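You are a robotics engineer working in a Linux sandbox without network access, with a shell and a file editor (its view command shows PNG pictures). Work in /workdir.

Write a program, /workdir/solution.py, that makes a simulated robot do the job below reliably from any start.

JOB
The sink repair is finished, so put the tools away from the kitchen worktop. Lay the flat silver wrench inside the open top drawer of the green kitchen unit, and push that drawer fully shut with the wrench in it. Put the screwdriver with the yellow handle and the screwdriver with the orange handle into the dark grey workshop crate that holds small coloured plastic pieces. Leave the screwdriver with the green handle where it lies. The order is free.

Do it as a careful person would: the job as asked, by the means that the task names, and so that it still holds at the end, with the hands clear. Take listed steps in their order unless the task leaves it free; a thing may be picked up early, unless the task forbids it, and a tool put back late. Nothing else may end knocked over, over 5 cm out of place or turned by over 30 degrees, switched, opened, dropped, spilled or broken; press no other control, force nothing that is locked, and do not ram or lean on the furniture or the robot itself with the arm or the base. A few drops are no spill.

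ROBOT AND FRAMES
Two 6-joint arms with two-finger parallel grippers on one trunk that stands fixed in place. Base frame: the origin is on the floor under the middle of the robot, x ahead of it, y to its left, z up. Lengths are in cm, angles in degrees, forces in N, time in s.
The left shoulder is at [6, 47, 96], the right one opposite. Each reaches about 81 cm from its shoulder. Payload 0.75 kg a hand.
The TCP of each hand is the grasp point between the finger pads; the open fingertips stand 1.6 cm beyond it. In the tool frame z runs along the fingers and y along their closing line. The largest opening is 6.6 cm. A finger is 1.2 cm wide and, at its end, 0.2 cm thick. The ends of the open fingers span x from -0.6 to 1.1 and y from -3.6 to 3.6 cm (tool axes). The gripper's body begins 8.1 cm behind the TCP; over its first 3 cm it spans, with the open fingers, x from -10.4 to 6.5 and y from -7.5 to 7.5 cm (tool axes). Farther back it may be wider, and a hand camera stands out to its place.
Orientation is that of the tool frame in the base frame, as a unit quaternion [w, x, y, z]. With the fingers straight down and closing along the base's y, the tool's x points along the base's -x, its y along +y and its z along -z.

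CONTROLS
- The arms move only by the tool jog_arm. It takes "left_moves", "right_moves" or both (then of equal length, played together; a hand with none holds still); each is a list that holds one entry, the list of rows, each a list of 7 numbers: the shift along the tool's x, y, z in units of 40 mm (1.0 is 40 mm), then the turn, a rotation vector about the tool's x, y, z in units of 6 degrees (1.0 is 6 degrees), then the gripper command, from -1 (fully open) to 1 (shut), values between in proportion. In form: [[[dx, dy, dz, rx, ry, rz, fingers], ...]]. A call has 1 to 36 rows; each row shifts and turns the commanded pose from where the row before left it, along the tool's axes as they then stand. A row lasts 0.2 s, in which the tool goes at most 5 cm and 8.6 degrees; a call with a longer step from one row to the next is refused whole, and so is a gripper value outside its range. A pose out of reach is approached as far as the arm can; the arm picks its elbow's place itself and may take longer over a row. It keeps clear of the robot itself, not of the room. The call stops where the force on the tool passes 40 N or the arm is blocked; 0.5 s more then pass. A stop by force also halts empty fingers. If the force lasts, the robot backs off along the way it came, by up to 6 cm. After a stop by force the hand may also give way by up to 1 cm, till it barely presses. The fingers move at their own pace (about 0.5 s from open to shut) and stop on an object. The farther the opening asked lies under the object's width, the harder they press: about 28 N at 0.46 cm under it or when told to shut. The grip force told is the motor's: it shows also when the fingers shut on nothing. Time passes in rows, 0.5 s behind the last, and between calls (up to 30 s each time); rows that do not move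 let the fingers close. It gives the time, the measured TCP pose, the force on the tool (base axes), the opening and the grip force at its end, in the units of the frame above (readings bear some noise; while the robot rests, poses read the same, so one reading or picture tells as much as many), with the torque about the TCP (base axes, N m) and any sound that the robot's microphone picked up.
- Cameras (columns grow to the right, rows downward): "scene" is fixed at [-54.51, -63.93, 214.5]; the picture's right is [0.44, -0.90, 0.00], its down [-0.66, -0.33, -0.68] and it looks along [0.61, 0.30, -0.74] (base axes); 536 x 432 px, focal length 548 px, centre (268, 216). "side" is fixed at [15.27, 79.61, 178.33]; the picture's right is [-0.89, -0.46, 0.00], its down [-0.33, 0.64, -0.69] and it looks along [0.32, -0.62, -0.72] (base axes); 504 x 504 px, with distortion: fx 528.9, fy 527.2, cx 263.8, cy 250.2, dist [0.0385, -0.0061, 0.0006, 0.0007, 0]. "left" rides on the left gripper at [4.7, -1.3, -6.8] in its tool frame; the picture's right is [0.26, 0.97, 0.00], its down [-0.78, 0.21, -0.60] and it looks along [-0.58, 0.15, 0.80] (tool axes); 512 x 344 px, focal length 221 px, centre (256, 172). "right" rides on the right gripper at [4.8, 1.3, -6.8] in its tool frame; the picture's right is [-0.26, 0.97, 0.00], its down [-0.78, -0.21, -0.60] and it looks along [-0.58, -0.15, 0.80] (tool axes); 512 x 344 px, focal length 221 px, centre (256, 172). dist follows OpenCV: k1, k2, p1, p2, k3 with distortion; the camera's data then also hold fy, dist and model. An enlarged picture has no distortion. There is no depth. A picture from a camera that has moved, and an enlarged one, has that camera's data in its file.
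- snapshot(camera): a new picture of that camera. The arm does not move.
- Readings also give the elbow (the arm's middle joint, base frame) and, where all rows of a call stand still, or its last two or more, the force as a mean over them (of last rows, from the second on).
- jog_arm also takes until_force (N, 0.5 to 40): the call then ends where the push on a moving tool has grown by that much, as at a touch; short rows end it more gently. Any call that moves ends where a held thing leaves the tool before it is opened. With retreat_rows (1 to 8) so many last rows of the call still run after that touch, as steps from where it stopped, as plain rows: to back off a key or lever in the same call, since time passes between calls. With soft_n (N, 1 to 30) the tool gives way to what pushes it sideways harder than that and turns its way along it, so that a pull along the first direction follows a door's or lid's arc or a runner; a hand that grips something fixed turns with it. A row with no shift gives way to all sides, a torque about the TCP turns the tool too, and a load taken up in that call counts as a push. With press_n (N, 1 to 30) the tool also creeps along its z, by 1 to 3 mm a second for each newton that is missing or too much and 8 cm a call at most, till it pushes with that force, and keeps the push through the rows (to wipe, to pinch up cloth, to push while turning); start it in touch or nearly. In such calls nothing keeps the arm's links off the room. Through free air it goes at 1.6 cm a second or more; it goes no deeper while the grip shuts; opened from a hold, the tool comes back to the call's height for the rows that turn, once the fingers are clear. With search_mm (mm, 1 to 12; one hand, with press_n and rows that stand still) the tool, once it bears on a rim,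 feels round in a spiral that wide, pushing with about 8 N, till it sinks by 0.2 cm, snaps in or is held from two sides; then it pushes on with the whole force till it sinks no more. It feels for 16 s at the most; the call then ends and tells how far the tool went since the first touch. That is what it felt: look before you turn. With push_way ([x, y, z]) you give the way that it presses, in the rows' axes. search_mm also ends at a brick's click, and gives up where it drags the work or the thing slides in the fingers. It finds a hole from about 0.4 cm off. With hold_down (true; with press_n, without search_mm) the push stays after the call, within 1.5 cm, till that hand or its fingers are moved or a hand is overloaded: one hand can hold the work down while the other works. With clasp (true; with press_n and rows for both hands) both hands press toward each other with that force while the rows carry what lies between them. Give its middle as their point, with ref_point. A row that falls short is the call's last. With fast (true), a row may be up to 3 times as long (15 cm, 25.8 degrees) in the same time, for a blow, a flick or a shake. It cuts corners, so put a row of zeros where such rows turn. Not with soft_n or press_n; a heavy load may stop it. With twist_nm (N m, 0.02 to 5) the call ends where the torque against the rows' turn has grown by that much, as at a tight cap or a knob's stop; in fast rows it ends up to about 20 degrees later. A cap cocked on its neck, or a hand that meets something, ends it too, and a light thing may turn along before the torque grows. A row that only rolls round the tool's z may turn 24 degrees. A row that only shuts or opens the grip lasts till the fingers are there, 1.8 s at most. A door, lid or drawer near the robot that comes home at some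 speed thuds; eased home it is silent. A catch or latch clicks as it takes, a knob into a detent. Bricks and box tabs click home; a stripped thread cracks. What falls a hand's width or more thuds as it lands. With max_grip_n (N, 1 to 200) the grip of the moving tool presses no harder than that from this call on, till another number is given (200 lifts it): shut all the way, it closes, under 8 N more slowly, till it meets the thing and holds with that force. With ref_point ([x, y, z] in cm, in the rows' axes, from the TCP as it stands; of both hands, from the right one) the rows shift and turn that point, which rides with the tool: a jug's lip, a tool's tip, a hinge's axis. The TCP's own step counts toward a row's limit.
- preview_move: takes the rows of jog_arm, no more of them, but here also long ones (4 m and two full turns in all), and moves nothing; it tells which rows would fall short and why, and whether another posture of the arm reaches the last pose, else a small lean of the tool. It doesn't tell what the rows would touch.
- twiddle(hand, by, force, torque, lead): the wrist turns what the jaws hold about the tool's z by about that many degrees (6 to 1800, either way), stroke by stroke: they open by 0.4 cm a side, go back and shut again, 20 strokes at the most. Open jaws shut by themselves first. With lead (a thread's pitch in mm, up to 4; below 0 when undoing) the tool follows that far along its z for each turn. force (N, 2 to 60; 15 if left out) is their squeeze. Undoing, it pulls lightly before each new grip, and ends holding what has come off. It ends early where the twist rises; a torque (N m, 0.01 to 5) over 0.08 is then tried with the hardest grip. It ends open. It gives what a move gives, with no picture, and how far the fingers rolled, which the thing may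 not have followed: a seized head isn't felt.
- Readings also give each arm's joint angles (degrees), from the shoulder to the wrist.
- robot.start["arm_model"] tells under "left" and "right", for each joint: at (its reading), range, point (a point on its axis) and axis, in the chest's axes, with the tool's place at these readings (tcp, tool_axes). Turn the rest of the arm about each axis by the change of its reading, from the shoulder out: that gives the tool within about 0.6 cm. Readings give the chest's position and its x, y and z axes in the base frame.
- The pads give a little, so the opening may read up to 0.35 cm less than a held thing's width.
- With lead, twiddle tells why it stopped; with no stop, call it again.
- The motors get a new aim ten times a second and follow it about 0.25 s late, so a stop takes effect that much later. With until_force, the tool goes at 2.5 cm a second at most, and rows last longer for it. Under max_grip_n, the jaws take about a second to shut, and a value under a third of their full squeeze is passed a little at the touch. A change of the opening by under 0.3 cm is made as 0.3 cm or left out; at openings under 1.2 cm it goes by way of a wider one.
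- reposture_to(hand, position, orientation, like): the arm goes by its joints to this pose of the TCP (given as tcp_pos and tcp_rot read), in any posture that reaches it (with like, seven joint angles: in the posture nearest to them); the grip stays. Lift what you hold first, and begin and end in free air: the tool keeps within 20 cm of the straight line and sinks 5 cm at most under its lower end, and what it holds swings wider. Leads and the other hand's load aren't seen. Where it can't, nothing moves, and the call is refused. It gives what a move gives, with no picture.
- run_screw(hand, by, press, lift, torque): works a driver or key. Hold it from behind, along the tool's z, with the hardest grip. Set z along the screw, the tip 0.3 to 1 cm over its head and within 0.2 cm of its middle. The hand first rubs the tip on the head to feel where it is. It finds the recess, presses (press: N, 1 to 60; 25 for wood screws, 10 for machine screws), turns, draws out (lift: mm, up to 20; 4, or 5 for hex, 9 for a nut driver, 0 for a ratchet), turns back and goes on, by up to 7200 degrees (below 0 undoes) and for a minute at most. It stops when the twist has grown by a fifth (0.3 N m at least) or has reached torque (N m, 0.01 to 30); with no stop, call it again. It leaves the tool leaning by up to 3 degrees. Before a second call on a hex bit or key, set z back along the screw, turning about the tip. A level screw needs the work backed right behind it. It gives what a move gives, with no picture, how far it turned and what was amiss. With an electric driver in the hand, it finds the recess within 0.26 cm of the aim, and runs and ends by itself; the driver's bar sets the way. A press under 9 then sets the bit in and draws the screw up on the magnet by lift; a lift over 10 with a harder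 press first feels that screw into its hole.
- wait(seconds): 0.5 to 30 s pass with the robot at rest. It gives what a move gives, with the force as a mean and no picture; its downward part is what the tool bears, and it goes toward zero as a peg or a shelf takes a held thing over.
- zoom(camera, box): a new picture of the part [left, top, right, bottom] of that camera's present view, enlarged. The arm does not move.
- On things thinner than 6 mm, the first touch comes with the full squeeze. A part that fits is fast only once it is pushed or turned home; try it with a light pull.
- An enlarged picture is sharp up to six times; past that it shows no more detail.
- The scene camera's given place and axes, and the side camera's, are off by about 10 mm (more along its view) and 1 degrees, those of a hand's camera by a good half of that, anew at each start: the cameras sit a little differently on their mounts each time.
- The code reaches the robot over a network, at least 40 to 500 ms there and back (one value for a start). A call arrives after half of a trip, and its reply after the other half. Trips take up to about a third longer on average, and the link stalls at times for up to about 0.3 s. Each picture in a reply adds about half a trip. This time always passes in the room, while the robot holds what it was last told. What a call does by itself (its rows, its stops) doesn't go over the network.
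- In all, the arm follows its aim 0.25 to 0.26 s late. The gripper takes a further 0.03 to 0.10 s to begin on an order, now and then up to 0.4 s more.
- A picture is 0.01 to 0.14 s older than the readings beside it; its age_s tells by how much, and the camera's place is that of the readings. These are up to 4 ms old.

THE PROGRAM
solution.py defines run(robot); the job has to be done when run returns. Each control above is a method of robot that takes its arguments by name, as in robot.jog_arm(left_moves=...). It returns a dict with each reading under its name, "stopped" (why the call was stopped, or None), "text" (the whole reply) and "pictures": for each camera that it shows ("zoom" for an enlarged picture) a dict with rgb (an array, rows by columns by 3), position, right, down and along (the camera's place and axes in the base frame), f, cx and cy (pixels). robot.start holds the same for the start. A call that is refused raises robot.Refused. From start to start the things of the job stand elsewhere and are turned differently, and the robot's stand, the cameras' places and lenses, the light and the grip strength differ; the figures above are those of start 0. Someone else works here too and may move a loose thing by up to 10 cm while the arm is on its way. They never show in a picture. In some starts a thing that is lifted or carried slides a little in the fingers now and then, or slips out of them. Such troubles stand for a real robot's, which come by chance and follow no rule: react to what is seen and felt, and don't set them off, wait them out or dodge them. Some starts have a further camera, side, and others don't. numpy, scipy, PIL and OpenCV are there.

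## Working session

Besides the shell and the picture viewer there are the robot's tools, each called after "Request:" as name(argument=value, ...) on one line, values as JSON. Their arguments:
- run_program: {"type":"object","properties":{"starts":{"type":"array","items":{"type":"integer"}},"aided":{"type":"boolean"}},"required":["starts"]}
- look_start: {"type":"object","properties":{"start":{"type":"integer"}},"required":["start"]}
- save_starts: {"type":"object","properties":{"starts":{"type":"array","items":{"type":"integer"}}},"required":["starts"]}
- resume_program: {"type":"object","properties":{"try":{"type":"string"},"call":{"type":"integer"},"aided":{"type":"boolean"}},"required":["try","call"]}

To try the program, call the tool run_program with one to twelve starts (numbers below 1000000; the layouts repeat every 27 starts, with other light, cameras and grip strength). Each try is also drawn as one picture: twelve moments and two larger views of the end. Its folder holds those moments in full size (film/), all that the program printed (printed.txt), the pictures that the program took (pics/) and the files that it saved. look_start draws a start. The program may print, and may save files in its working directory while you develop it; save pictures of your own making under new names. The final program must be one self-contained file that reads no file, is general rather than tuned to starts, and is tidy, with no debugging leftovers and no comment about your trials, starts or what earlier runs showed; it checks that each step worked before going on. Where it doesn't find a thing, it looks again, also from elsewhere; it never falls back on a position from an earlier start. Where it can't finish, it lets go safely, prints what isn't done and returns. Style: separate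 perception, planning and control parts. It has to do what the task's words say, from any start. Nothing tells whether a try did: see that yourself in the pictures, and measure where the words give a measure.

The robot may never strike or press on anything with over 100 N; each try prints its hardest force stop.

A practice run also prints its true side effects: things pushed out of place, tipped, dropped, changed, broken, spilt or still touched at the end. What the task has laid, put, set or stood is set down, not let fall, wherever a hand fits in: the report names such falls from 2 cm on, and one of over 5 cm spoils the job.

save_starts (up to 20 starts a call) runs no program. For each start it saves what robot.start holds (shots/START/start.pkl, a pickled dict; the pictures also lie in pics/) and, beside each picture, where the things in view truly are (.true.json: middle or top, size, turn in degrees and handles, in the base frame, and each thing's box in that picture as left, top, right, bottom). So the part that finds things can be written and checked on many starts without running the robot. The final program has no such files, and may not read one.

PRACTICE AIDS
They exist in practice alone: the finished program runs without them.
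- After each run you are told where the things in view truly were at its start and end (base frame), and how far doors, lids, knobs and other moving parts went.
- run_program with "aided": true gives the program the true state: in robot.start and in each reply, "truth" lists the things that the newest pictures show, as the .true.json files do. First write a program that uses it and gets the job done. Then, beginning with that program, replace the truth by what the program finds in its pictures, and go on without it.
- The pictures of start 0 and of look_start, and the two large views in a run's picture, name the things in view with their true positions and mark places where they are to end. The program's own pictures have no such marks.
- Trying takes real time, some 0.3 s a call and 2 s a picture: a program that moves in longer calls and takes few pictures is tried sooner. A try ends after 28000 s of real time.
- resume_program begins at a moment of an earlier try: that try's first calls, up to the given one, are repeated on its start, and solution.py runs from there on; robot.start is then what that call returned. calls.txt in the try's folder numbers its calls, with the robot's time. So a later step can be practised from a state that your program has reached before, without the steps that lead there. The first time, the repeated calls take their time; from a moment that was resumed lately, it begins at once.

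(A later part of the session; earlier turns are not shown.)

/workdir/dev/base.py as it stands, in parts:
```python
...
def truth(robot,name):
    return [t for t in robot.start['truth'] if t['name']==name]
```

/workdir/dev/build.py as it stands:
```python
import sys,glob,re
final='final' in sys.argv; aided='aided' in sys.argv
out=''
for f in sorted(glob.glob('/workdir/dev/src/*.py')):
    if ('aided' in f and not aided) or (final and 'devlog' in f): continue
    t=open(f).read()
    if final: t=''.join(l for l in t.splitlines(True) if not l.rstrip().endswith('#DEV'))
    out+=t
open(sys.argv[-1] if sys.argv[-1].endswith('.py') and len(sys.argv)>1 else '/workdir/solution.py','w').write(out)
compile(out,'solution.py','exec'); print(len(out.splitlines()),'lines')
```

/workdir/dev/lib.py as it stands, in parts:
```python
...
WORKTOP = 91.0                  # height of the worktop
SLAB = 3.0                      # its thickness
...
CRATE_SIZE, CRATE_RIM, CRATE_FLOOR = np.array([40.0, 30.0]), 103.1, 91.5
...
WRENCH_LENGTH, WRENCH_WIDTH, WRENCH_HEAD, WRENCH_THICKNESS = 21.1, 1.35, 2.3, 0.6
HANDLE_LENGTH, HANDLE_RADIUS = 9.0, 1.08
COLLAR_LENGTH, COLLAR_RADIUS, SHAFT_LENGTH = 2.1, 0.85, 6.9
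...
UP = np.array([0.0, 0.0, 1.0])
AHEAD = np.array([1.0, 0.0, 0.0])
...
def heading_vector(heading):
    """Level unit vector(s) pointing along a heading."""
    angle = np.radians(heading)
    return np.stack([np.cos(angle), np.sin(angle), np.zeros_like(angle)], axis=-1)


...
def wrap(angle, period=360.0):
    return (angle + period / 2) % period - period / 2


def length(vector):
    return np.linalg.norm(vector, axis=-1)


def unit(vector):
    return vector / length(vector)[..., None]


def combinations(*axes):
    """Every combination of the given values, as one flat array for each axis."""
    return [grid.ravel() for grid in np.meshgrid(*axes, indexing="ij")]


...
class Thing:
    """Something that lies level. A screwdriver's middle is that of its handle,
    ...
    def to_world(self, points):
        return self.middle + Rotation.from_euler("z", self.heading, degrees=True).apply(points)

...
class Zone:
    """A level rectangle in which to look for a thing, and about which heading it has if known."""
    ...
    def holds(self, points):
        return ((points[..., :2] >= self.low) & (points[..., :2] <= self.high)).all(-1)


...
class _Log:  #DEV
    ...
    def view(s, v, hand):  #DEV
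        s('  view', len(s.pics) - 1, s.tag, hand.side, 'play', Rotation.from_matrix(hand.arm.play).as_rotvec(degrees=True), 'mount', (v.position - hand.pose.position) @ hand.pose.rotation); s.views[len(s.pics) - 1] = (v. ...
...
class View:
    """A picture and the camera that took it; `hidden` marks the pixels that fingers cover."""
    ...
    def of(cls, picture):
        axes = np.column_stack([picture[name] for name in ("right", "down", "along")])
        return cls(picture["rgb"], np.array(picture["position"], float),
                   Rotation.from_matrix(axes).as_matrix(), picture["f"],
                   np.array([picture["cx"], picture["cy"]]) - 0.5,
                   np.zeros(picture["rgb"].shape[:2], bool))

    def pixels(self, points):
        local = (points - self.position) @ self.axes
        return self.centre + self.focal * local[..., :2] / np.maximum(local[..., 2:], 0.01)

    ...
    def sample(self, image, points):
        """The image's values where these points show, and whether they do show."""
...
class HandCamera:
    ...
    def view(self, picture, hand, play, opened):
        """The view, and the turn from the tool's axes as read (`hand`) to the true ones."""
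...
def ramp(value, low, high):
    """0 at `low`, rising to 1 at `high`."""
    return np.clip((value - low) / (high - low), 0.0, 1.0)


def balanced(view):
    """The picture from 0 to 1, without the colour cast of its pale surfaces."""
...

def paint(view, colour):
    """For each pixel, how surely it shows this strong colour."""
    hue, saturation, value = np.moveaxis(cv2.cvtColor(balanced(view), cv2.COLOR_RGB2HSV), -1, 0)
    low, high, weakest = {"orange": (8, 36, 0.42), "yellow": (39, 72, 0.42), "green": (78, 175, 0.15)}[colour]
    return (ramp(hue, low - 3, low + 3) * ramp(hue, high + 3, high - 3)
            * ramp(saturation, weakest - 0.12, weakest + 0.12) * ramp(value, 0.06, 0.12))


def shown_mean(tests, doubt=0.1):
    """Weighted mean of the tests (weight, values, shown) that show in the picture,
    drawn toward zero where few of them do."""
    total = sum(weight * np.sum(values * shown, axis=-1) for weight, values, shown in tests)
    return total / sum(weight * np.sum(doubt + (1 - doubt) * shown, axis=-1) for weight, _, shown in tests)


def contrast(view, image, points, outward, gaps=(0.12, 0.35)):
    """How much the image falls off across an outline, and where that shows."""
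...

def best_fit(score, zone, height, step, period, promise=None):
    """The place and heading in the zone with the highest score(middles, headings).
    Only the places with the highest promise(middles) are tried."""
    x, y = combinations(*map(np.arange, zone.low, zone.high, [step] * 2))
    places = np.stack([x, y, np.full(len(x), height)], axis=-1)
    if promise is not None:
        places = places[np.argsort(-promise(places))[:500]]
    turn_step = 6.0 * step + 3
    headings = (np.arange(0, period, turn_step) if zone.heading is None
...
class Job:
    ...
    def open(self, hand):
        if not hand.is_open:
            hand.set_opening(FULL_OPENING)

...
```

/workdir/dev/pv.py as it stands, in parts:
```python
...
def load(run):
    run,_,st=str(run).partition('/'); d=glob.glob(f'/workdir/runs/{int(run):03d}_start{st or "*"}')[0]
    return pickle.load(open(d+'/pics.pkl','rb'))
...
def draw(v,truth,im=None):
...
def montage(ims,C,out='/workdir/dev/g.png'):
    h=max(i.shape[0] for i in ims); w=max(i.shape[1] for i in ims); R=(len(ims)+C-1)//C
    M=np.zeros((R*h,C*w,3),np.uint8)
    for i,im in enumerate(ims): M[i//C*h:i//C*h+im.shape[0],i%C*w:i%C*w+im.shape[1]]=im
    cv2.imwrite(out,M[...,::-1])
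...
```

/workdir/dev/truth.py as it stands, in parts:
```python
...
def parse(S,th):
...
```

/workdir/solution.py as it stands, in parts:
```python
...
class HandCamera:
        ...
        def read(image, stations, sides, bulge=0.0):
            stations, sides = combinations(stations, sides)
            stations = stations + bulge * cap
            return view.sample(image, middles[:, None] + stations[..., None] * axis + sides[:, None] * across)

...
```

```bash
cd /workdir && python3 dev/build.py aided dev/lib.py && python3 - <<'E'
import sys; sys.path.insert(0,'dev'); import pv
for r in ['7/0','8/1','8/2','8/4','8/7','8/21','8/23']:
    P,V=pv.load(r); print(r,' '.join(f"{i}:{p[0].replace(' screwdriver','').replace(' ','_')[:10]}/{list(p[1])[0][0]}" for i,p in enumerate(P)))
E
rm -f dev/g.png; python3 dev/pv.py 8/1:4,6,7 8/2:4,6,7 8/21:4,6,7
```

```text
1314 lines
7/0 0:/s 1:survey/s 2:survey/l 3:survey/r 4:drawer/r 5:locate_wre/s 6:locate_wre/r 7:hover_wren/r 8:check_wren/r 9:drawer/r 10:crate/l 11:locate_ora/s 12:locate_ora/l 13:hover_oran/l 14:entry/s 15:entry/l 16:crate/l 17:locate_yel/s 18:locate_yel/l 19:locate_yel/r 20:hover_yell/r 21:crate/l 22:locate_yel/s 23:locate_yel/l 24:locate_yel/l 25:locate_yel/l 26:locate_yel/l 27:crate/l 28:locate_yel/s 29:locate_yel/l 30:locate_yel/l 31:locate_yel/l 32:locate_yel/l 33:crate/l 34:locate_yel/s 35:locate_yel/l 36:locate_yel/l 37:locate_yel/l 38:locate_yel/l 39:locate_yel/l 40:locate_yel/l 41:locate_yel/l 42:crate/l
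8/1 0:/s 1:survey/s 2:survey/l 3:survey/r 4:drawer/r 5:locate_wre/s 6:locate_wre/r 7:hover_wren/r 8:touch_wren/r 9:drawer/r 10:locate_wre/s 11:locate_wre/r 12:locate_wre/r 13:locate_wre/r 14:locate_wre/r 15:crate/l 16:locate_ora/s 17:locate_ora/l 18:hover_oran/l 19:touch_oran/l 20:entry/s 21:entry/l 22:crate/l 23:locate_yel/s 24:locate_yel/l 25:locate_yel/r 26:hover_yell/r 27:touch_yell/r 28:locate_yel/s 29:locate_yel/l 30:locate_yel/l 31:crate/l 32:locate_yel/s 33:locate_yel/l 34:locate_yel/l 35:locate_yel/l 36:locate_yel/l 37:locate_yel/l 38:hover_yell/l 39:locate_yel/l 40:hover_yell/l 41:locate_yel/l 42:hover_yell/l 43:locate_yel/l 44:hover_yell/l 45:locate_yel/l 46:hover_yell/l 47:locate_yel/l 48:crate/l
8/2 0:/s 1:survey/s 2:survey/l 3:survey/r 4:drawer/r 5:locate_wre/s 6:locate_wre/r 7:hover_wren/r 8:touch_wren/r 9:drawer/r 10:locate_wre/s 11:locate_wre/r 12:hover_wren/r 13:touch_wren/r 14:crate/l 15:locate_ora/s 16:locate_ora/l 17:hover_oran/l 18:touch_oran/l 19:entry/s 20:entry/l 21:crate/l 22:locate_yel/s 23:locate_yel/l 24:locate_yel/r 25:hover_yell/r 26:touch_yell/r 27:locate_yel/s 28:locate_yel/l 29:hover_yell/l 30:touch_yell/l 31:entry/s 32:entry/l 33:crate/l
8/4 0:/s 1:survey/s 2:survey/l 3:survey/r 4:drawer/r 5:locate_wre/s 6:locate_wre/r 7:hover_wren/r 8:touch_wren/r 9:check_wren/r 10:drawer/r 11:shut/r 12:crate/l 13:locate_ora/s 14:locate_ora/l 15:hover_oran/l 16:touch_oran/l 17:entry/s 18:entry/l 19:crate/l 20:locate_yel/s 21:locate_yel/l 22:locate_yel/l 23:locate_yel/l 24:locate_yel/r 25:hover_yell/r 26:touch_yell/r 27:locate_yel/s 28:locate_yel/l 29:locate_yel/l 30:crate/l 31:locate_yel/s 32:locate_yel/l 33:locate_yel/l 34:locate_yel/r 35:locate_yel/r 36:locate_yel/r 37:locate_yel/r 38:hover_yell/r 39:touch_yell/r 40:crate/l
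8/7 0:/s 1:survey/s 2:survey/l 3:survey/r 4:drawer/r 5:locate_wre/s 6:locate_wre/r 7:hover_wren/r 8:touch_wren/r 9:check_wren/r 10:drawer/r 11:shut/r 12:crate/l 13:locate_ora/s 14:locate_ora/l 15:hover_oran/l 16:touch_oran/l 17:entry/s 18:entry/l 19:crate/l 20:locate_yel/s 21:locate_yel/l 22:locate_yel/r 23:hover_yell/r 24:touch_yell/r 25:locate_yel/s 26:locate_yel/l 27:locate_yel/l 28:locate_yel/l 29:crate/l 30:locate_yel/s 31:locate_yel/l 32:locate_yel/l 33:locate_yel/l 34:locate_yel/r 35:locate_yel/r 36:locate_yel/r 37:locate_yel/r 38:crate/l
8/21 0:/s 1:survey/s 2:survey/l 3:survey/r 4:drawer/r 5:locate_wre/s 6:locate_wre/r 7:hover_wren/r 8:touch_wren/r 9:locate_wre/r 10:hover_wren/r 11:touch_wren/r 12:locate_wre/r 13:hover_wren/r 14:touch_wren/r 15:locate_wre/r 16:hover_wren/r 17:touch_wren/r 18:locate_wre/r 19:drawer/r 20:locate_wre/s 21:locate_wre/r 22:hover_wren/r 23:touch_wren/r 24:locate_wre/r 25:hover_wren/r 26:touch_wren/r 27:locate_wre/r 28:hover_wren/r 29:touch_wren/r 30:locate_wre/r 31:hover_wren/r 32:touch_wren/r 33:locate_wre/r 34:crate/l 35:locate_ora/s 36:locate_ora/l 37:locate_ora/l 38:hover_oran/l 39:touch_oran/l 40:crate/l 41:locate_ora/s 42:locate_ora/l 43:locate_ora/l 44:hover_oran/l 45:locate_ora/l 46:hover_oran/l 47:touch_oran/l 48:entry/s 49:entry/l 50:crate/l 51:locate_yel/s 52:locate_yel/l 53:locate_yel/r 54:hover_yell/r 55:touch_yell/r 56:locate_yel/s 57:locate_yel/l 58:hover_yell/l 59:touch_yell/l 60:entry/s 61:entry/l 62:crate/l
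8/23 0:/s 1:survey/s 2:survey/l 3:survey/r 4:drawer/r 5:locate_wre/s 6:locate_wre/r 7:hover_wren/r 8:touch_wren/r 9:check_wren/r 10:drawer/r 11:shut/r 12:crate/l 13:locate_ora/s 14:locate_ora/l 15:hover_oran/l 16:touch_oran/l 17:entry/s 18:entry/l 19:crate/l 20:locate_yel/s 21:locate_yel/l 22:hover_yell/l 23:touch_yell/l 24:entry/s 25:entry/l 26:crate/l
```

View /workdir/dev/g.png

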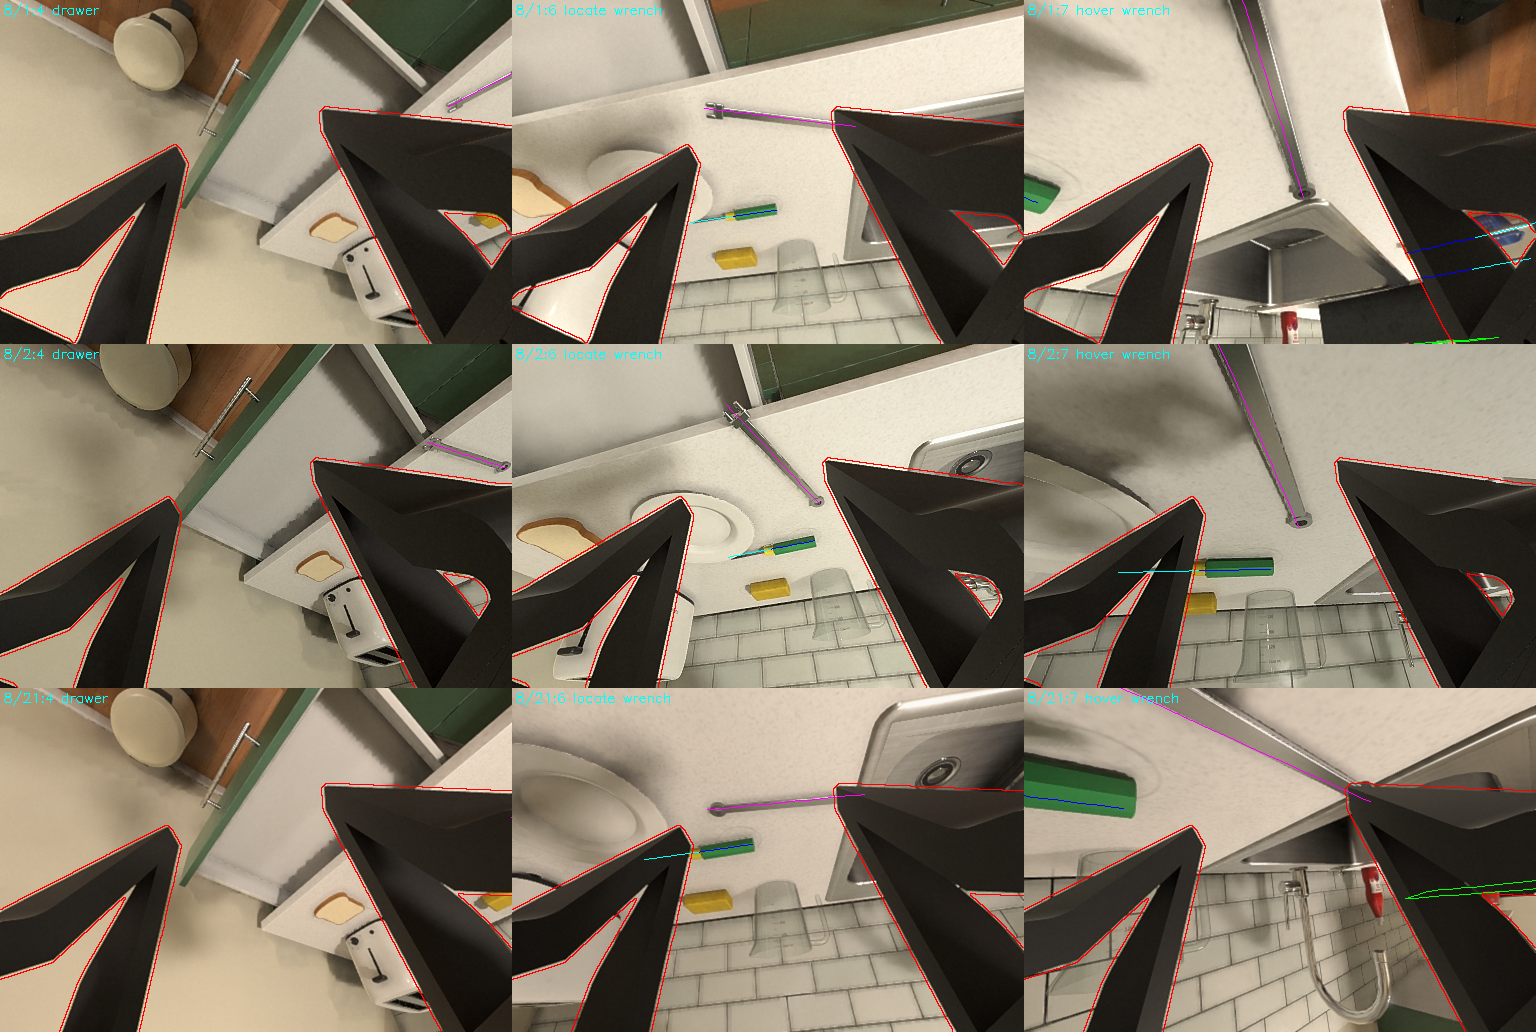

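```bash
cd /workdir && rm -f dev/g.png; python3 dev/pv.py 8/1:15,31 8/2:14 8/4:12 8/7:12 8/21:34,62 8/23:12,26
```

```text
(no output)
```

View /workdir/dev/g.png

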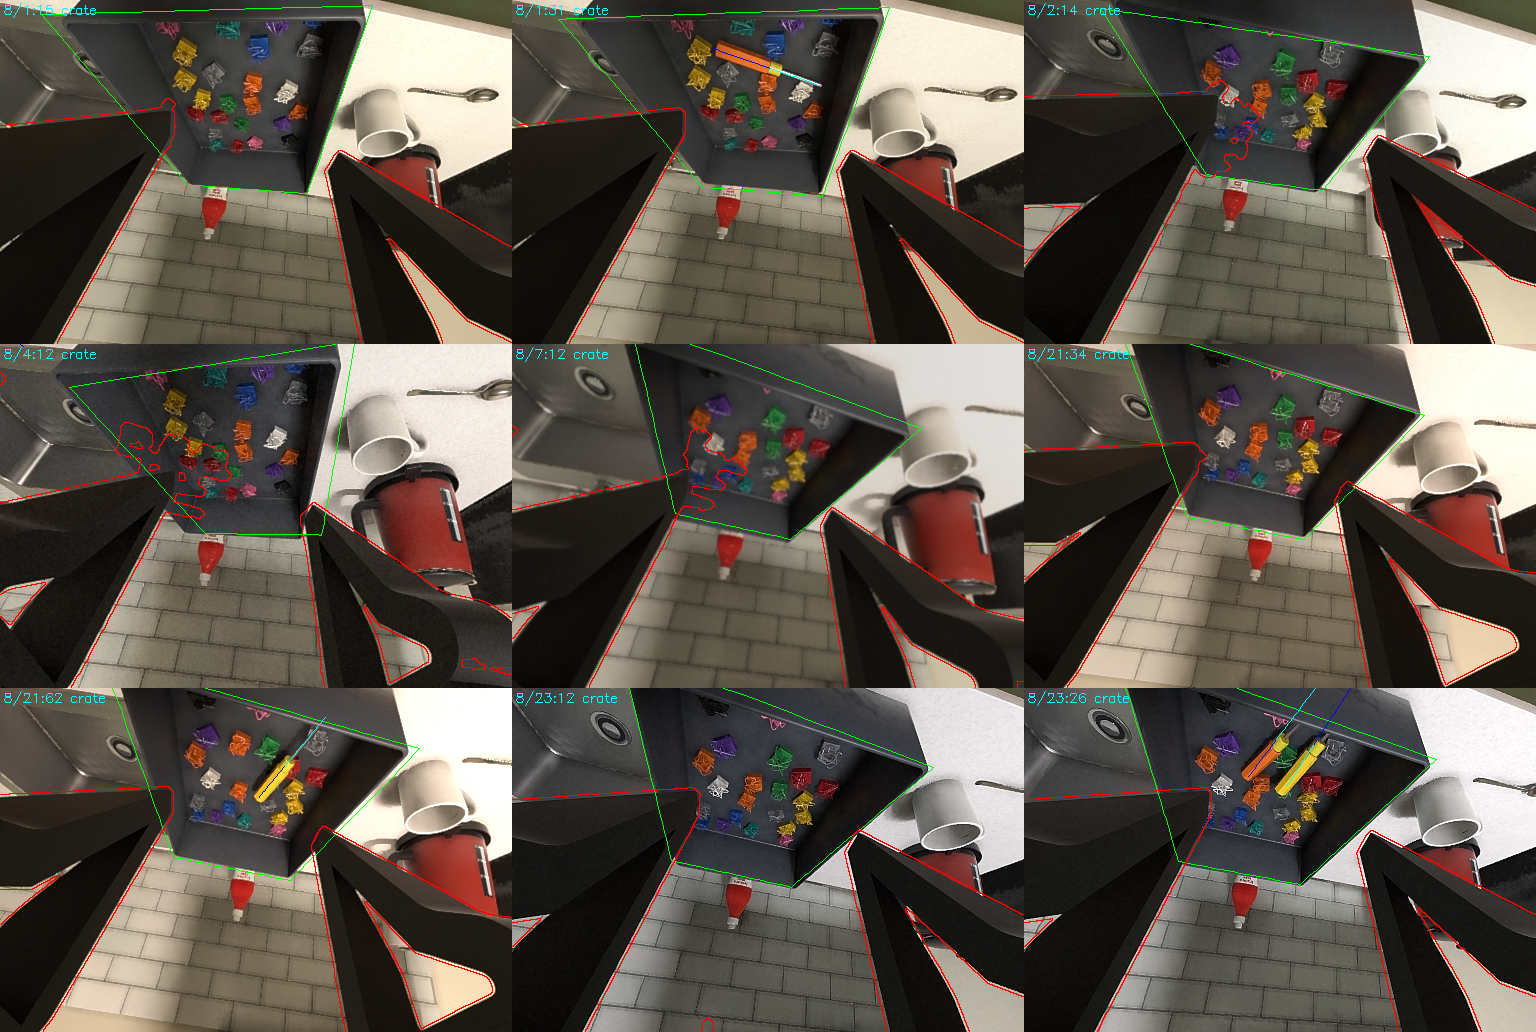

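```bash
cd /workdir && python3 - <<'E'
import sys,pickle,numpy as np,cv2; sys.path.insert(0,'dev'); import pv,truth,lib as S
np.set_printoptions(precision=2,suppress=True,linewidth=200)
D=pickle.load(open('dev/scene.pkl','rb'))
ims=[]
for n in (0,3,7,14,21,22):
    st=pickle.load(open(f'shots/{n}/start.pkl','rb')); v=S.replace(S.View.of(st['pictures']['scene']),axes=D[n][0])
    ims.append(pv.draw(v,D[n][1]))
pv.montage(ims,3)
# brightness profile across the edge
for n in (0,3,7,14):
    st=pickle.load(open(f'shots/{n}/start.pkl','rb')); v=S.replace(S.View.of(st['pictures']['scene']),axes=D[n][0]); o=truth.parse(S,D[n][1])
    g=v.rgb.mean(-1,dtype=np.float32); x,y=np.meshgrid(o['edge']+np.arange(-6,4,.5),np.arange(-40,15,1.),indexing='ij')
    a,s=v.sample(g,np.stack([x,y,0*x+91],-1)); print(n,np.int32(np.median(a,1)))
E
```

```text
0 [ 41  39  39  39  38  31 102 165 157 158 155 192 223 214 213 216 218 218 218 218]
3 [ 63  63  62  64  62  61  62  62  61  60  73 137 180 204 201 201 200 201 201 202]
7 [ 73  75  75  75  77  76  75  76  75  75  76  71 179 210 240 237 239 237 237 237]
14 [ 75  75  74  73  75  72  74  74  73  73  68 107 177 230 219 221 221 220 220 221]
```

View /workdir/dev/g.png

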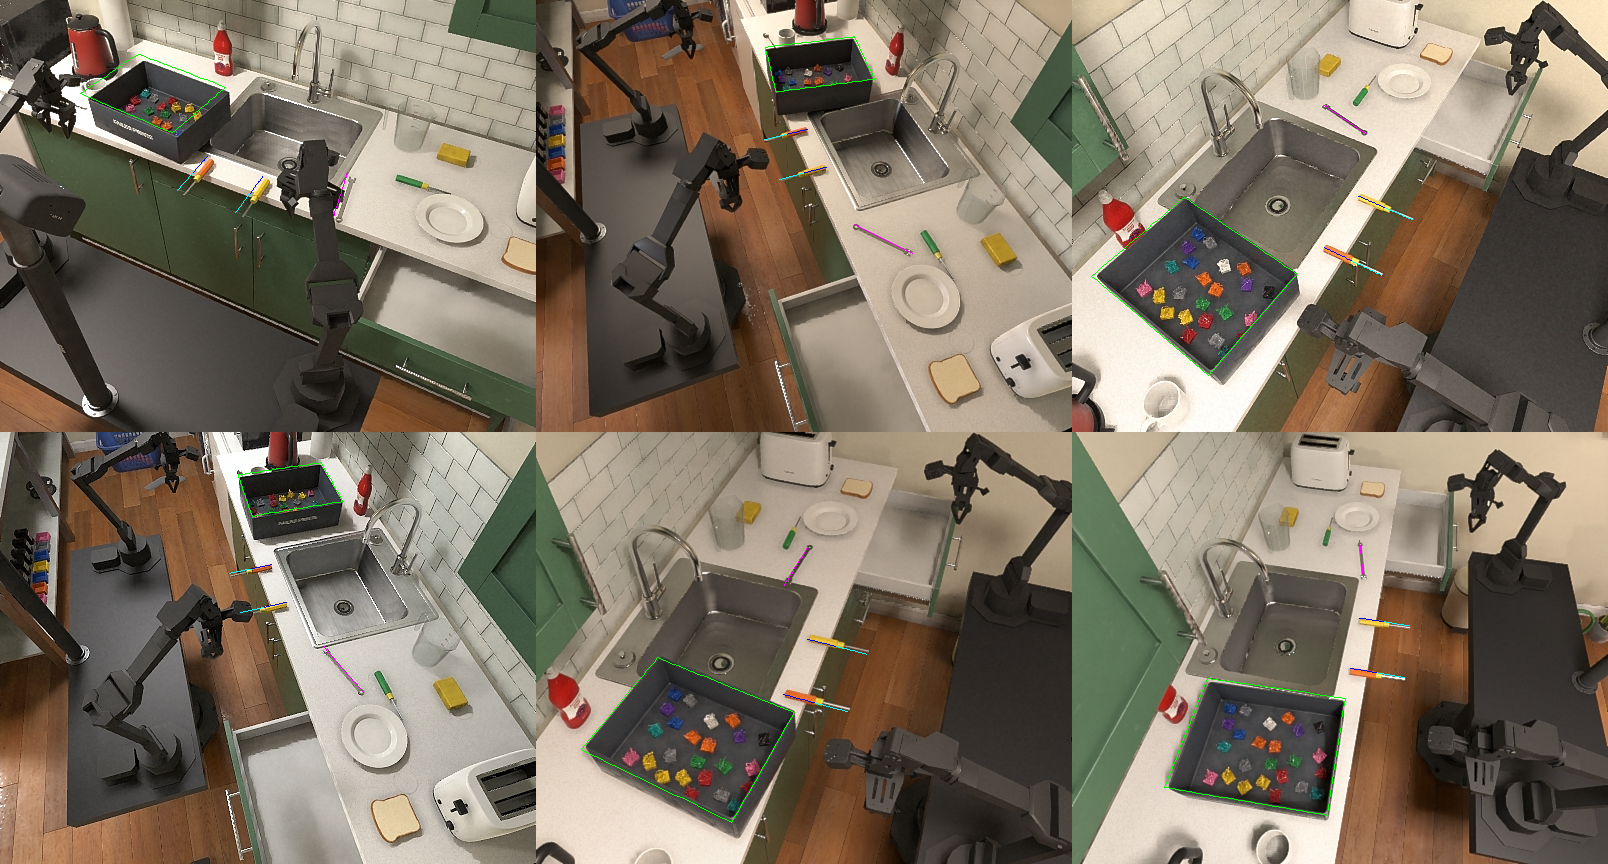

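```bash
cd /workdir && python3 - <<'E'
p='dev/src/12_finders.py'; t=open(p).read()
head=t[:t.index('def best_fit')]
head=head.replace('''def paint(view, colour):
    """For each pixel, how surely it shows this strong colour."""
    hue, saturation, value = np.moveaxis(cv2.cvtColor(balanced(view), cv2.COLOR_RGB2HSV), -1, 0)
    low, high, weakest = {"orange": (8, 36, 0.42), "yellow": (39, 72, 0.42), "green": (78, 175, 0.15)}[colour]
    return (ramp(hue, low - 3, low + 3) * ramp(hue, high + 3, high - 3)
            * ramp(saturation, weakest - 0.12, weakest + 0.12) * ramp(value, 0.06, 0.12))
''','''def darkness(view):
    """A measure in which a surface stands out from another by the same step in any light."""
    return -np.log(view.rgb.mean(-1, dtype=np.float32) + 12)


PAINTS = {  # least and greatest hue, least saturation
    "orange": (8, 36, 0.42), "yellow": (39, 72, 0.42), "green": (78, 175, 0.15), "any": (-9, 369, 0.42)}


def paint(view, colour):
    """For each pixel, how surely it shows this colour."""
    hue, saturation, value = np.moveaxis(cv2.cvtColor(balanced(view), cv2.COLOR_RGB2HSV), -1, 0)
    low, high, weakest = PAINTS[colour]
    return (ramp(hue, low - 3, low + 3) * ramp(hue, high + 3, high - 3)
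            * ramp(saturation, weakest - 0.12, weakest + 0.12) * ramp(value, 0.06, 0.12))
''')
body='''def best_fit(score, zone, rise, steps, period, promise=None):
    """The place (`rise` over the zone) and heading with the highest score(middles, headings).
    The search starts from a grid with the given shift and turn steps; of its places only
    those with the highest promise(middles) are tried."""
    step, turn_step = steps
    x, y = combinations(*map(np.arange, zone.low, zone.high, [step] * 2))
    places = np.stack([x, y, np.full(len(x), zone.height + rise)], axis=-1)
    if promise is not None:
        places = places[np.argsort(-promise(places))[:600]]
    headings = (np.arange(0, period, turn_step) if zone.heading is None
                else zone.heading + turn_step * np.arange(-2, 3))
    scores = np.array([score(places, np.full(len(places), heading)) for heading in headings])
    fits = []
    for _ in range(6):
        turn, place = np.unravel_index(np.argmax(scores), scores.shape)
        fits.append([*places[place], headings[turn]])
        alike = np.abs(wrap(headings - headings[turn], period)) < 3 * turn_step
        scores[np.ix_(alike, length(places - places[place]) < 4 * step)] = -np.inf
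    fits = np.array(fits)
    along, across, turn = combinations(*[[0, -1, 1]] * 3)
    for size in 0.8 ** np.arange(16):
        axis = heading_vector(fits[:, None, 3])
        shifts = size * step * (2 * along[:, None] * axis + across[:, None] * np.cross(UP, axis))
        middles, turned = fits[:, None, :3] + shifts, fits[:, None, 3] + size * turn_step * turn
        scores = score(middles.reshape(-1, 3), turned.ravel()).reshape(turned.shape)
        scores[~zone.holds(middles)] = -np.inf
        best = np.arange(len(fits)), scores.argmax(-1)
        fits, scores = np.column_stack([middles[best], turned[best]]), scores[best]
    *middle, heading = fits[np.argmax(scores)]
    return Thing(np.array(middle), wrap(heading, period), scores.max())


class Rods:
    """Level rods, at a batch of places and headings, as a view would show them.
    Stations count along a rod from its middle, and sides across it."""

    def __init__(self, view, middles, headings):
        self.view, self.middles = view, middles[:, None]
        self.axis = heading_vector(headings)[:, None]
        self.across = unit(np.cross(self.axis, self.middles - view.position))

    def points(self, stations, sides):
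        stations, sides = combinations(stations, sides)
        return self.middles + stations[:, None] * self.axis + sides[:, None] * self.across

    def sample(self, image, stations, side=0.0):
        return self.view.sample(image, self.points(stations, [side]))

    def flank(self, image, stations, side):
        return contrast(self.view, image, self.points(stations, [side]), np.sign(side) * self.across)

    def end(self, image, station, sides, radius):
        sight = unit(self.points([station], [0.0]) - self.view.position)
        outward = np.sign(station) * np.cross(sight, self.across)
        bulge = 0.9 * radius * np.abs(np.sum(sight * self.axis, axis=-1, keepdims=True))
        return contrast(self.view, image, self.points([station], sides) + bulge * outward, outward)


def find_screwdriver(view, zone, colour):
    """Fit the outline of a handle of this colour, its yellow collar and its steel shaft."""
    handle, collar, dark = paint(view, colour), paint(view, "yellow"), darkness(view)
    either = np.maximum(handle, collar)
    half = HANDLE_LENGTH / 2
    neck = -half - COLLAR_LENGTH
    steel = np.linspace(neck - 2, neck - SHAFT_LENGTH + 1, 4)

    def score(middles, headings):
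        rods = Rods(view, middles, headings)
        own, own_shown = rods.sample(handle, np.linspace(-2, half - 1, 5))
        (left, _), (core, shown), (right, _) = (rods.sample(dark, steel, side) for side in (-0.8, 0, 0.8))
        tests = [(2.0, 2 * own - 1, own_shown),
                 (2.0, ramp(np.minimum(np.abs(core - left), np.abs(core - right)), 0.03, 0.2), shown),
                 (2.0, *rods.end(handle, half, [-0.3, 0.3], HANDLE_RADIUS)),
                 (1.5, *rods.end(collar, neck, [-0.3, 0.3], COLLAR_RADIUS))]
        for side in (-1, 1):
            tests += [(1.0, *rods.flank(either, np.linspace(0.3 - half, half - 0.3, 8), side * HANDLE_RADIUS)),
                      (1.0, *rods.flank(collar, [neck + 0.3, neck + 1.3], side * COLLAR_RADIUS))]
        return shown_mean(tests)

    def promise(middles):
        return np.prod(view.sample(handle, middles), axis=0) * ramp(middles[:, 0] - zone.low[0], -30, 4)

    thing = best_fit(score, zone, HANDLE_RADIUS, (0.8, 8.0), 360, promise)
    return thing if thing.score > 0.45 else None


def find_wrench(view, zone):
    """Fit a grey bar of the wrench's size that is darker than the ground on both its sides."""
    dark, grey = darkness(view), 1 - paint(view, "any")
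    half = WRENCH_LENGTH / 2
    shank = np.linspace(2.5 - half, half - 2.5, 9)

    def ridge(rods, stations):
        (left, shown), (right, also) = (rods.sample(dark, stations, side) for side in (-1.6, 1.6))
        core = np.mean([rods.sample(dark, stations, side)[0] for side in (-0.5, 0, 0.5)], axis=0)
        step = core - np.maximum(left, right) - 0.5 * np.abs(left - right)
        return ramp(step, 0.0, 0.25) * rods.sample(grey, stations)[0], shown & also

    def score(middles, headings):
        rods = Rods(view, middles, headings)
        beyond, beyond_shown = ridge(rods, [-half - 2.5, -half - 1, half + 1, half + 2.5])
        outline = [(0.5, *rods.flank(dark, shank, side * WRENCH_WIDTH / 2)) for side in (-1, 1)]
        outline += [(0.7, *rods.end(dark, side * half, [-0.6, 0.6], WRENCH_THICKNESS / 2)) for side in (-1, 1)]
        return shown_mean([(3.0, *ridge(rods, shank))]
                          + [(weight, np.tanh(step / 0.3), shown) for weight, step, shown in outline]
                          ) - 0.25 * np.mean(beyond * beyond_shown, axis=-1)

    def promise(middles):
        return np.max([np.prod(ridge(Rods(view, middles, np.full(len(middles), heading)), [-1.5, 0, 1.5]),
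                               axis=0).sum(-1) for heading in np.arange(0.0, 180, 22.5)], axis=0)

    thing = best_fit(score, zone, WRENCH_THICKNESS / 2, (0.7, 5.0), 180, promise)
    return thing if thing.score > 0.1 else None


def find_crate(view, zone):
    """Fit the outline of a dark box that has coloured pieces on its floor."""
    dark = darkness(view)
    reach, span = np.tile(CRATE_SIZE, 2)[:, None] / 2, np.tile(CRATE_SIZE[::-1], 2)[:, None, None] / 2
    stations = np.linspace(-0.85, 0.85, 8)[:, None]

    def score(middles, headings):
        normals = heading_vector(headings[:, None] + [0, 90, 180, 270])
        walls = middles[:, None] + reach * normals
        behind = np.sum((view.position - walls) * normals, axis=-1, keepdims=True) < 0
        along = np.cross(UP, normals)[:, :, None]
        points = (walls + behind * (CRATE_RIM - WORKTOP) * UP)[:, :, None] + stations * span * along
        outward = unit(np.cross(along, points - view.position))
        outward *= np.sign(np.sum(outward * (points - middles[:, None, None] - 6 * UP), axis=-1, keepdims=True))
        step, shown = contrast(view, dark, *(part.reshape(len(middles), -1, 3) for part in (points, outward)),
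                               gaps=(0.2, 0.6, 1.4))
        return shown_mean([(1.0, np.tanh(step / 0.5), shown)], doubt=0.25)

    crate = best_fit(score, zone, 0.0, (2.0, 6.0), 180)
    return crate if crate.score > 0.1 else None


def find_edge(view, near, reach):
    """The x of the worktop's front edge: its top is paler than its front, and that than the unit."""
    dark = darkness(view)
    x, y = np.meshgrid(np.arange(near - reach, near + reach, 0.1), np.arange(-100.0, 100), indexing="ij")
    top = np.stack([x, y, np.full(x.shape, WORKTOP)], axis=-1)
    under = top - (x < view.position[0] + 0)[..., None] * 0 * UP - (x > view.position[0])[..., None] * SLAB * UP
    tests = []
    for points, full in ((top, 0.2), (under, 0.5)):
        step, shown = contrast(view, dark, points, AHEAD, gaps=(0.2, 0.5))
        tests.append((1.0, np.tanh(step / full), shown))
    scores = shown_mean(tests, doubt=0.03)
    return x[np.argmax(scores), 0], scores.max()
'''
open(p,'w').write(head+body)
E
python3 dev/build.py dev/lib.py
cat > dev/t_scene.py <<'E'
import sys,pickle,time,numpy as np,cv2
sys.path.insert(0,'/workdir/dev'); import truth, lib as S, pv
np.set_printoptions(precision=1,suppress=True)
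D=pickle.load(open('dev/scene.pkl','rb')); T={k:0 for k in 'ecw'}
for n in range(0,40):
    st=pickle.load(open(f'shots/{n}/start.pkl','rb')); v=S.replace(S.View.of(st['pictures']['scene']),axes=D[n][0]); o=truth.parse(S,D[n][1]); out='%2d'%n
    t0=time.time(); e,s=S.find_edge(v,55,14); T['e']+=time.time()-t0; out+=' e%4.1f s%.2f'%(e-o['edge'],s)
    f=lambda t,k:'None' if t is None else '%4.1f %4.1f %3.0f s%.2f'%(*(t.middle-o[k].middle)[:2],S.wrap(t.heading-o[k].heading,180),t.score)
    t0=time.time(); c=S.find_crate(v,S.Zone(np.array([e,-10]),np.array([e+40,90]),91.)); T['c']+=time.time()-t0; out+=' c '+f(c,'crate')
    t0=time.time(); w=S.find_wrench(v,S.Zone(np.array([e+.5,-115]),np.array([e+33,20]),91.)); T['w']+=time.time()-t0; out+=' w '+f(w,'wrench')
    print(out,end='\n' if n%2 else '  | ')
print({k:v/40 for k,v in T.items()})
E
python3 dev/t_scene.py
```

```text
1372 lines
 0 e-0.6 s0.63 c -0.6 -4.4   0 s0.77 w 12.5 -57.9  49 s0.66  |  1 e-0.2 s0.55 c -1.1 -0.3   2 s0.68 w -0.7  0.6   0 s0.88
 2 e-1.7 s0.51 c -1.6 -0.3  -0 s0.68 w -1.1 -0.6   1 s0.82  |  3 e-0.2 s0.60 c -0.6 -1.0   1 s0.84 w -0.5  0.1  -0 s0.93
 4 e-1.8 s0.46 c -3.3 -3.1   1 s0.59 w -2.3 -0.8  -0 s0.83  |  5 e 0.8 s0.40 c  0.8  1.5   0 s0.72 w  0.9 -0.1  -1 s0.86
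 6 e 0.9 s0.76 c  0.6 -0.9   1 s0.60 w  0.7  0.6   0 s0.90  |  7 e 0.4 s0.65 c  0.0 -0.6   0 s0.74 w  0.2 -0.2   0 s0.97
 8 e 0.1 s0.50 c  0.1 -0.0   1 s0.71 w -0.3 -0.2   0 s0.82  |  9 e-0.3 s0.57 c -0.6 -1.6   2 s0.64 w -0.7 -0.5  -0 s0.95
10 e 0.6 s0.64 c  0.5 -1.1  -0 s0.61 w -0.1 -0.3  -0 s0.93  | 11 e-0.6 s0.57 c -0.7 -1.4   2 s0.75 w -1.1  0.4   0 s0.91
12 e-0.2 s0.69 c -0.4 -0.2   0 s0.74 w -0.5 -1.1  -0 s0.94  | 13 e-1.0 s0.42 c -0.9 -0.4   0 s0.70 w -1.8 -1.6  -1 s0.91
14 e 0.0 s0.76 c -0.4 -1.0   1 s0.89 w -0.3 -1.2   1 s0.91  | 15 e 1.3 s0.46 c  1.0  0.5  -0 s0.70 w  1.0  0.0  -2 s0.92
16 e 0.3 s0.70 c -0.9 -0.1   1 s0.78 w  0.3  1.0  -1 s0.82  | 17 e 0.0 s0.74 c -0.5 -1.3   0 s0.84 w -0.3 -0.4   0 s0.90
18 e 0.6 s0.77 c  0.4 -0.9  -1 s0.73 w  0.4 -1.0  -1 s0.89  | 19 e 1.4 s0.73 c  0.7 -1.3   1 s0.83 w  0.8 -0.6   1 s0.95
20 e 0.6 s0.52 c  0.5 -1.7   1 s0.65 w  0.1 -0.4   0 s0.92  | 21 e 0.0 s0.56 c -0.0 -0.9  -0 s0.69 w -0.2 -1.4  -1 s0.93
22 e 0.4 s0.77 c  0.2  0.6   0 s0.76 w -0.1  1.3  -0 s0.93  | 23 e 1.2 s0.72 c  1.1  0.2   0 s0.84 w  1.1 -0.9  -1 s0.98
24 e 0.2 s0.59 c -0.2 -0.5  -0 s0.68 w -0.2  0.2  -1 s0.92  | 25 e 0.6 s0.64 c  0.4  0.9   1 s0.87 w -0.0  0.6  -0 s0.90
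26 e-0.6 s0.65 c -0.5 -0.6   3 s0.55 w 15.8 -51.9 -36 s0.82  | 27 e-0.1 s0.53 c -0.2 -1.1   0 s0.64 w -0.4 -0.9  -3 s0.86
28 e-1.3 s0.54 c -1.6 -0.2   1 s0.64 w -1.1  2.4   2 s0.83  | 29 e-0.9 s0.57 c  0.4 -0.3   1 s0.75 w -1.6 -0.3   1 s0.86
30 e 0.1 s0.58 c -0.5  0.3  -2 s0.87 w -0.4  1.2   0 s0.91  | 31 e 1.1 s0.80 c  0.7 -0.6   0 s0.81 w  0.7 -1.4   0 s0.97
32 e 1.5 s0.48 c  1.7  1.2  -1 s0.64 w  0.6  2.1  -1 s0.93  | 33 e 0.5 s0.71 c -0.2 -5.1  -1 s0.67 w  0.3 -1.3   1 s0.91
34 e-0.9 s0.65 c -1.0  0.7   1 s0.83 w -1.3  0.1   0 s0.88  | 35 e 1.4 s0.66 c  1.2  0.9   0 s0.78 w  0.3  1.1  -2 s0.88
36 e 0.2 s0.59 c  0.1 -1.4   1 s0.63 w -0.3 -0.0  -0 s0.90  | 37 e 0.6 s0.72 c  0.5  0.6   0 s0.82 w  0.4 -0.4  -0 s0.98
38 e-0.8 s0.55 c -1.0 -1.3   1 s0.67 w -0.9 -0.4  -0 s0.90  | 39 e 1.0 s0.71 c  4.5 -42.5  90 s0.63 w  0.7  2.4  -1 s0.87
{'e': 0.05465993881225586, 'c': 0.7451081156730652, 'w': 0.6153233587741852}
```

```bash
cd /workdir && cat > dev/t_show.py <<'E'
import sys,pickle,time,numpy as np,cv2
sys.path.insert(0,'/workdir/dev'); import truth, lib as S, pv
def poly(im,v,P,c,closed=True):
    P=np.vstack([np.linspace(a,b,12) for a,b in zip(P,np.roll(P,-1,0))]); P=P[(P-v.position)@v.axes[:,2]>.5]
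    if len(P)>1: cv2.polylines(im,[np.int32(np.round(np.clip(v.pixels(P),-9999,9999)*16))],closed,c,1,cv2.LINE_AA,4)
def crate(im,v,c,col=(0,255,0)):
    for z in (S.CRATE_RIM,91): q=c.to_world(np.array([[20,15,0],[-20,15,0],[-20,-15,0],[20,-15,0.]])); q[:,2]=z; poly(im,v,q,col if z>95 else (0,120,255))
def wrench(im,v,w,col=(255,0,255)):
    poly(im,v,w.to_world(np.array([[10.55,1.5,0],[-10.55,1.5,0],[-10.55,-1.5,0],[10.55,-1.5,0.]])),col)
if __name__=='__main__':
    D=pickle.load(open('dev/scene.pkl','rb')); ims=[]
    for n in map(int,sys.argv[1:]):
        st=pickle.load(open(f'shots/{n}/start.pkl','rb')); v=S.replace(S.View.of(st['pictures']['scene']),axes=D[n][0]); o=truth.parse(S,D[n][1]); e=o['edge']; im=v.rgb.copy()
        c=S.find_crate(v,S.Zone(np.array([e,-10]),np.array([e+40,90]),91.)); w=S.find_wrench(v,S.Zone(np.array([e+.5,-115]),np.array([e+33,20]),91.))
        if c: crate(im,v,c)
        if w: wrench(im,v,w)
        cv2.putText(im,str(n),(3,14),0,0.5,(0,255,255),1); ims.append(im)
    pv.montage(ims,3)
E
rm -f dev/g.png; python3 dev/t_show.py 0 4 26 33 39 20
```

```text
(no output)
```

View /workdir/dev/g.png

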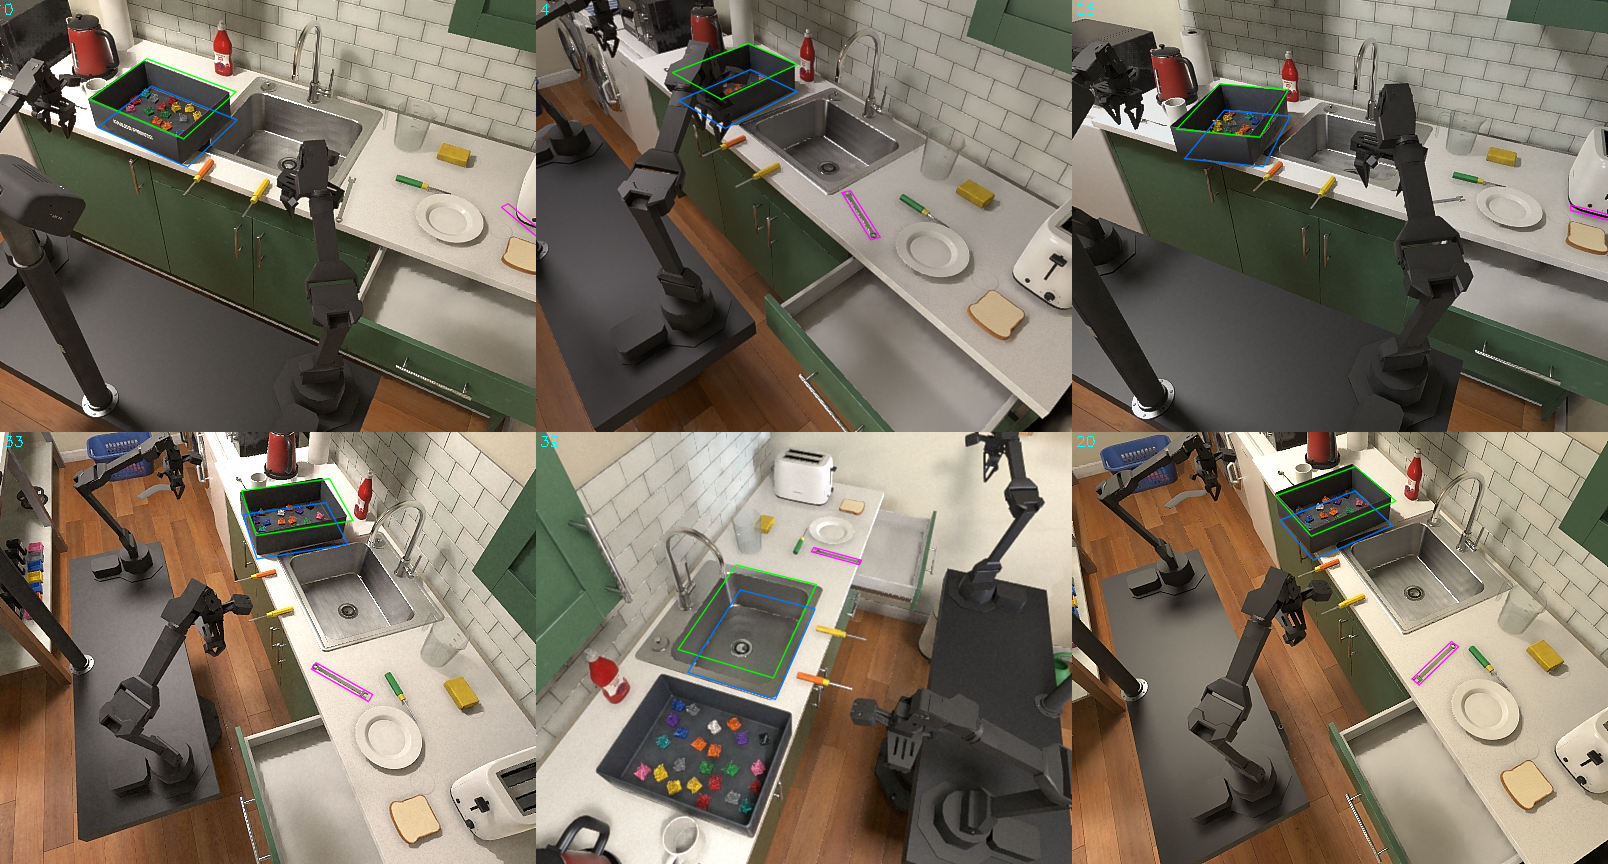

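```bash
cd /workdir && rm -f dev/g.png; python3 - <<'E'
import sys,pickle,numpy as np,cv2; sys.path.insert(0,'dev'); import pv,truth,lib as S
D=pickle.load(open('dev/scene.pkl','rb')); ims=[]
for n in (0,33,39,1,6,9,26,35):
    st=pickle.load(open(f'shots/{n}/start.pkl','rb')); v=S.replace(S.View.of(st['pictures']['scene']),axes=D[n][0]); o=truth.parse(S,D[n][1])
    c=v.pixels(o['crate'].middle); r=32*v.focal/S.length(o['crate'].middle-v.position); k=200/r
    im=cv2.warpAffine(v.rgb,np.array([[k,0,200-k*c[0]],[0,k,170-k*c[1]]]),(400,340),flags=cv2.INTER_CUBIC); ims.append(np.uint8(255*(im/255)**.6))
pv.montage(ims,4)
E
```

```text
(no output)
```

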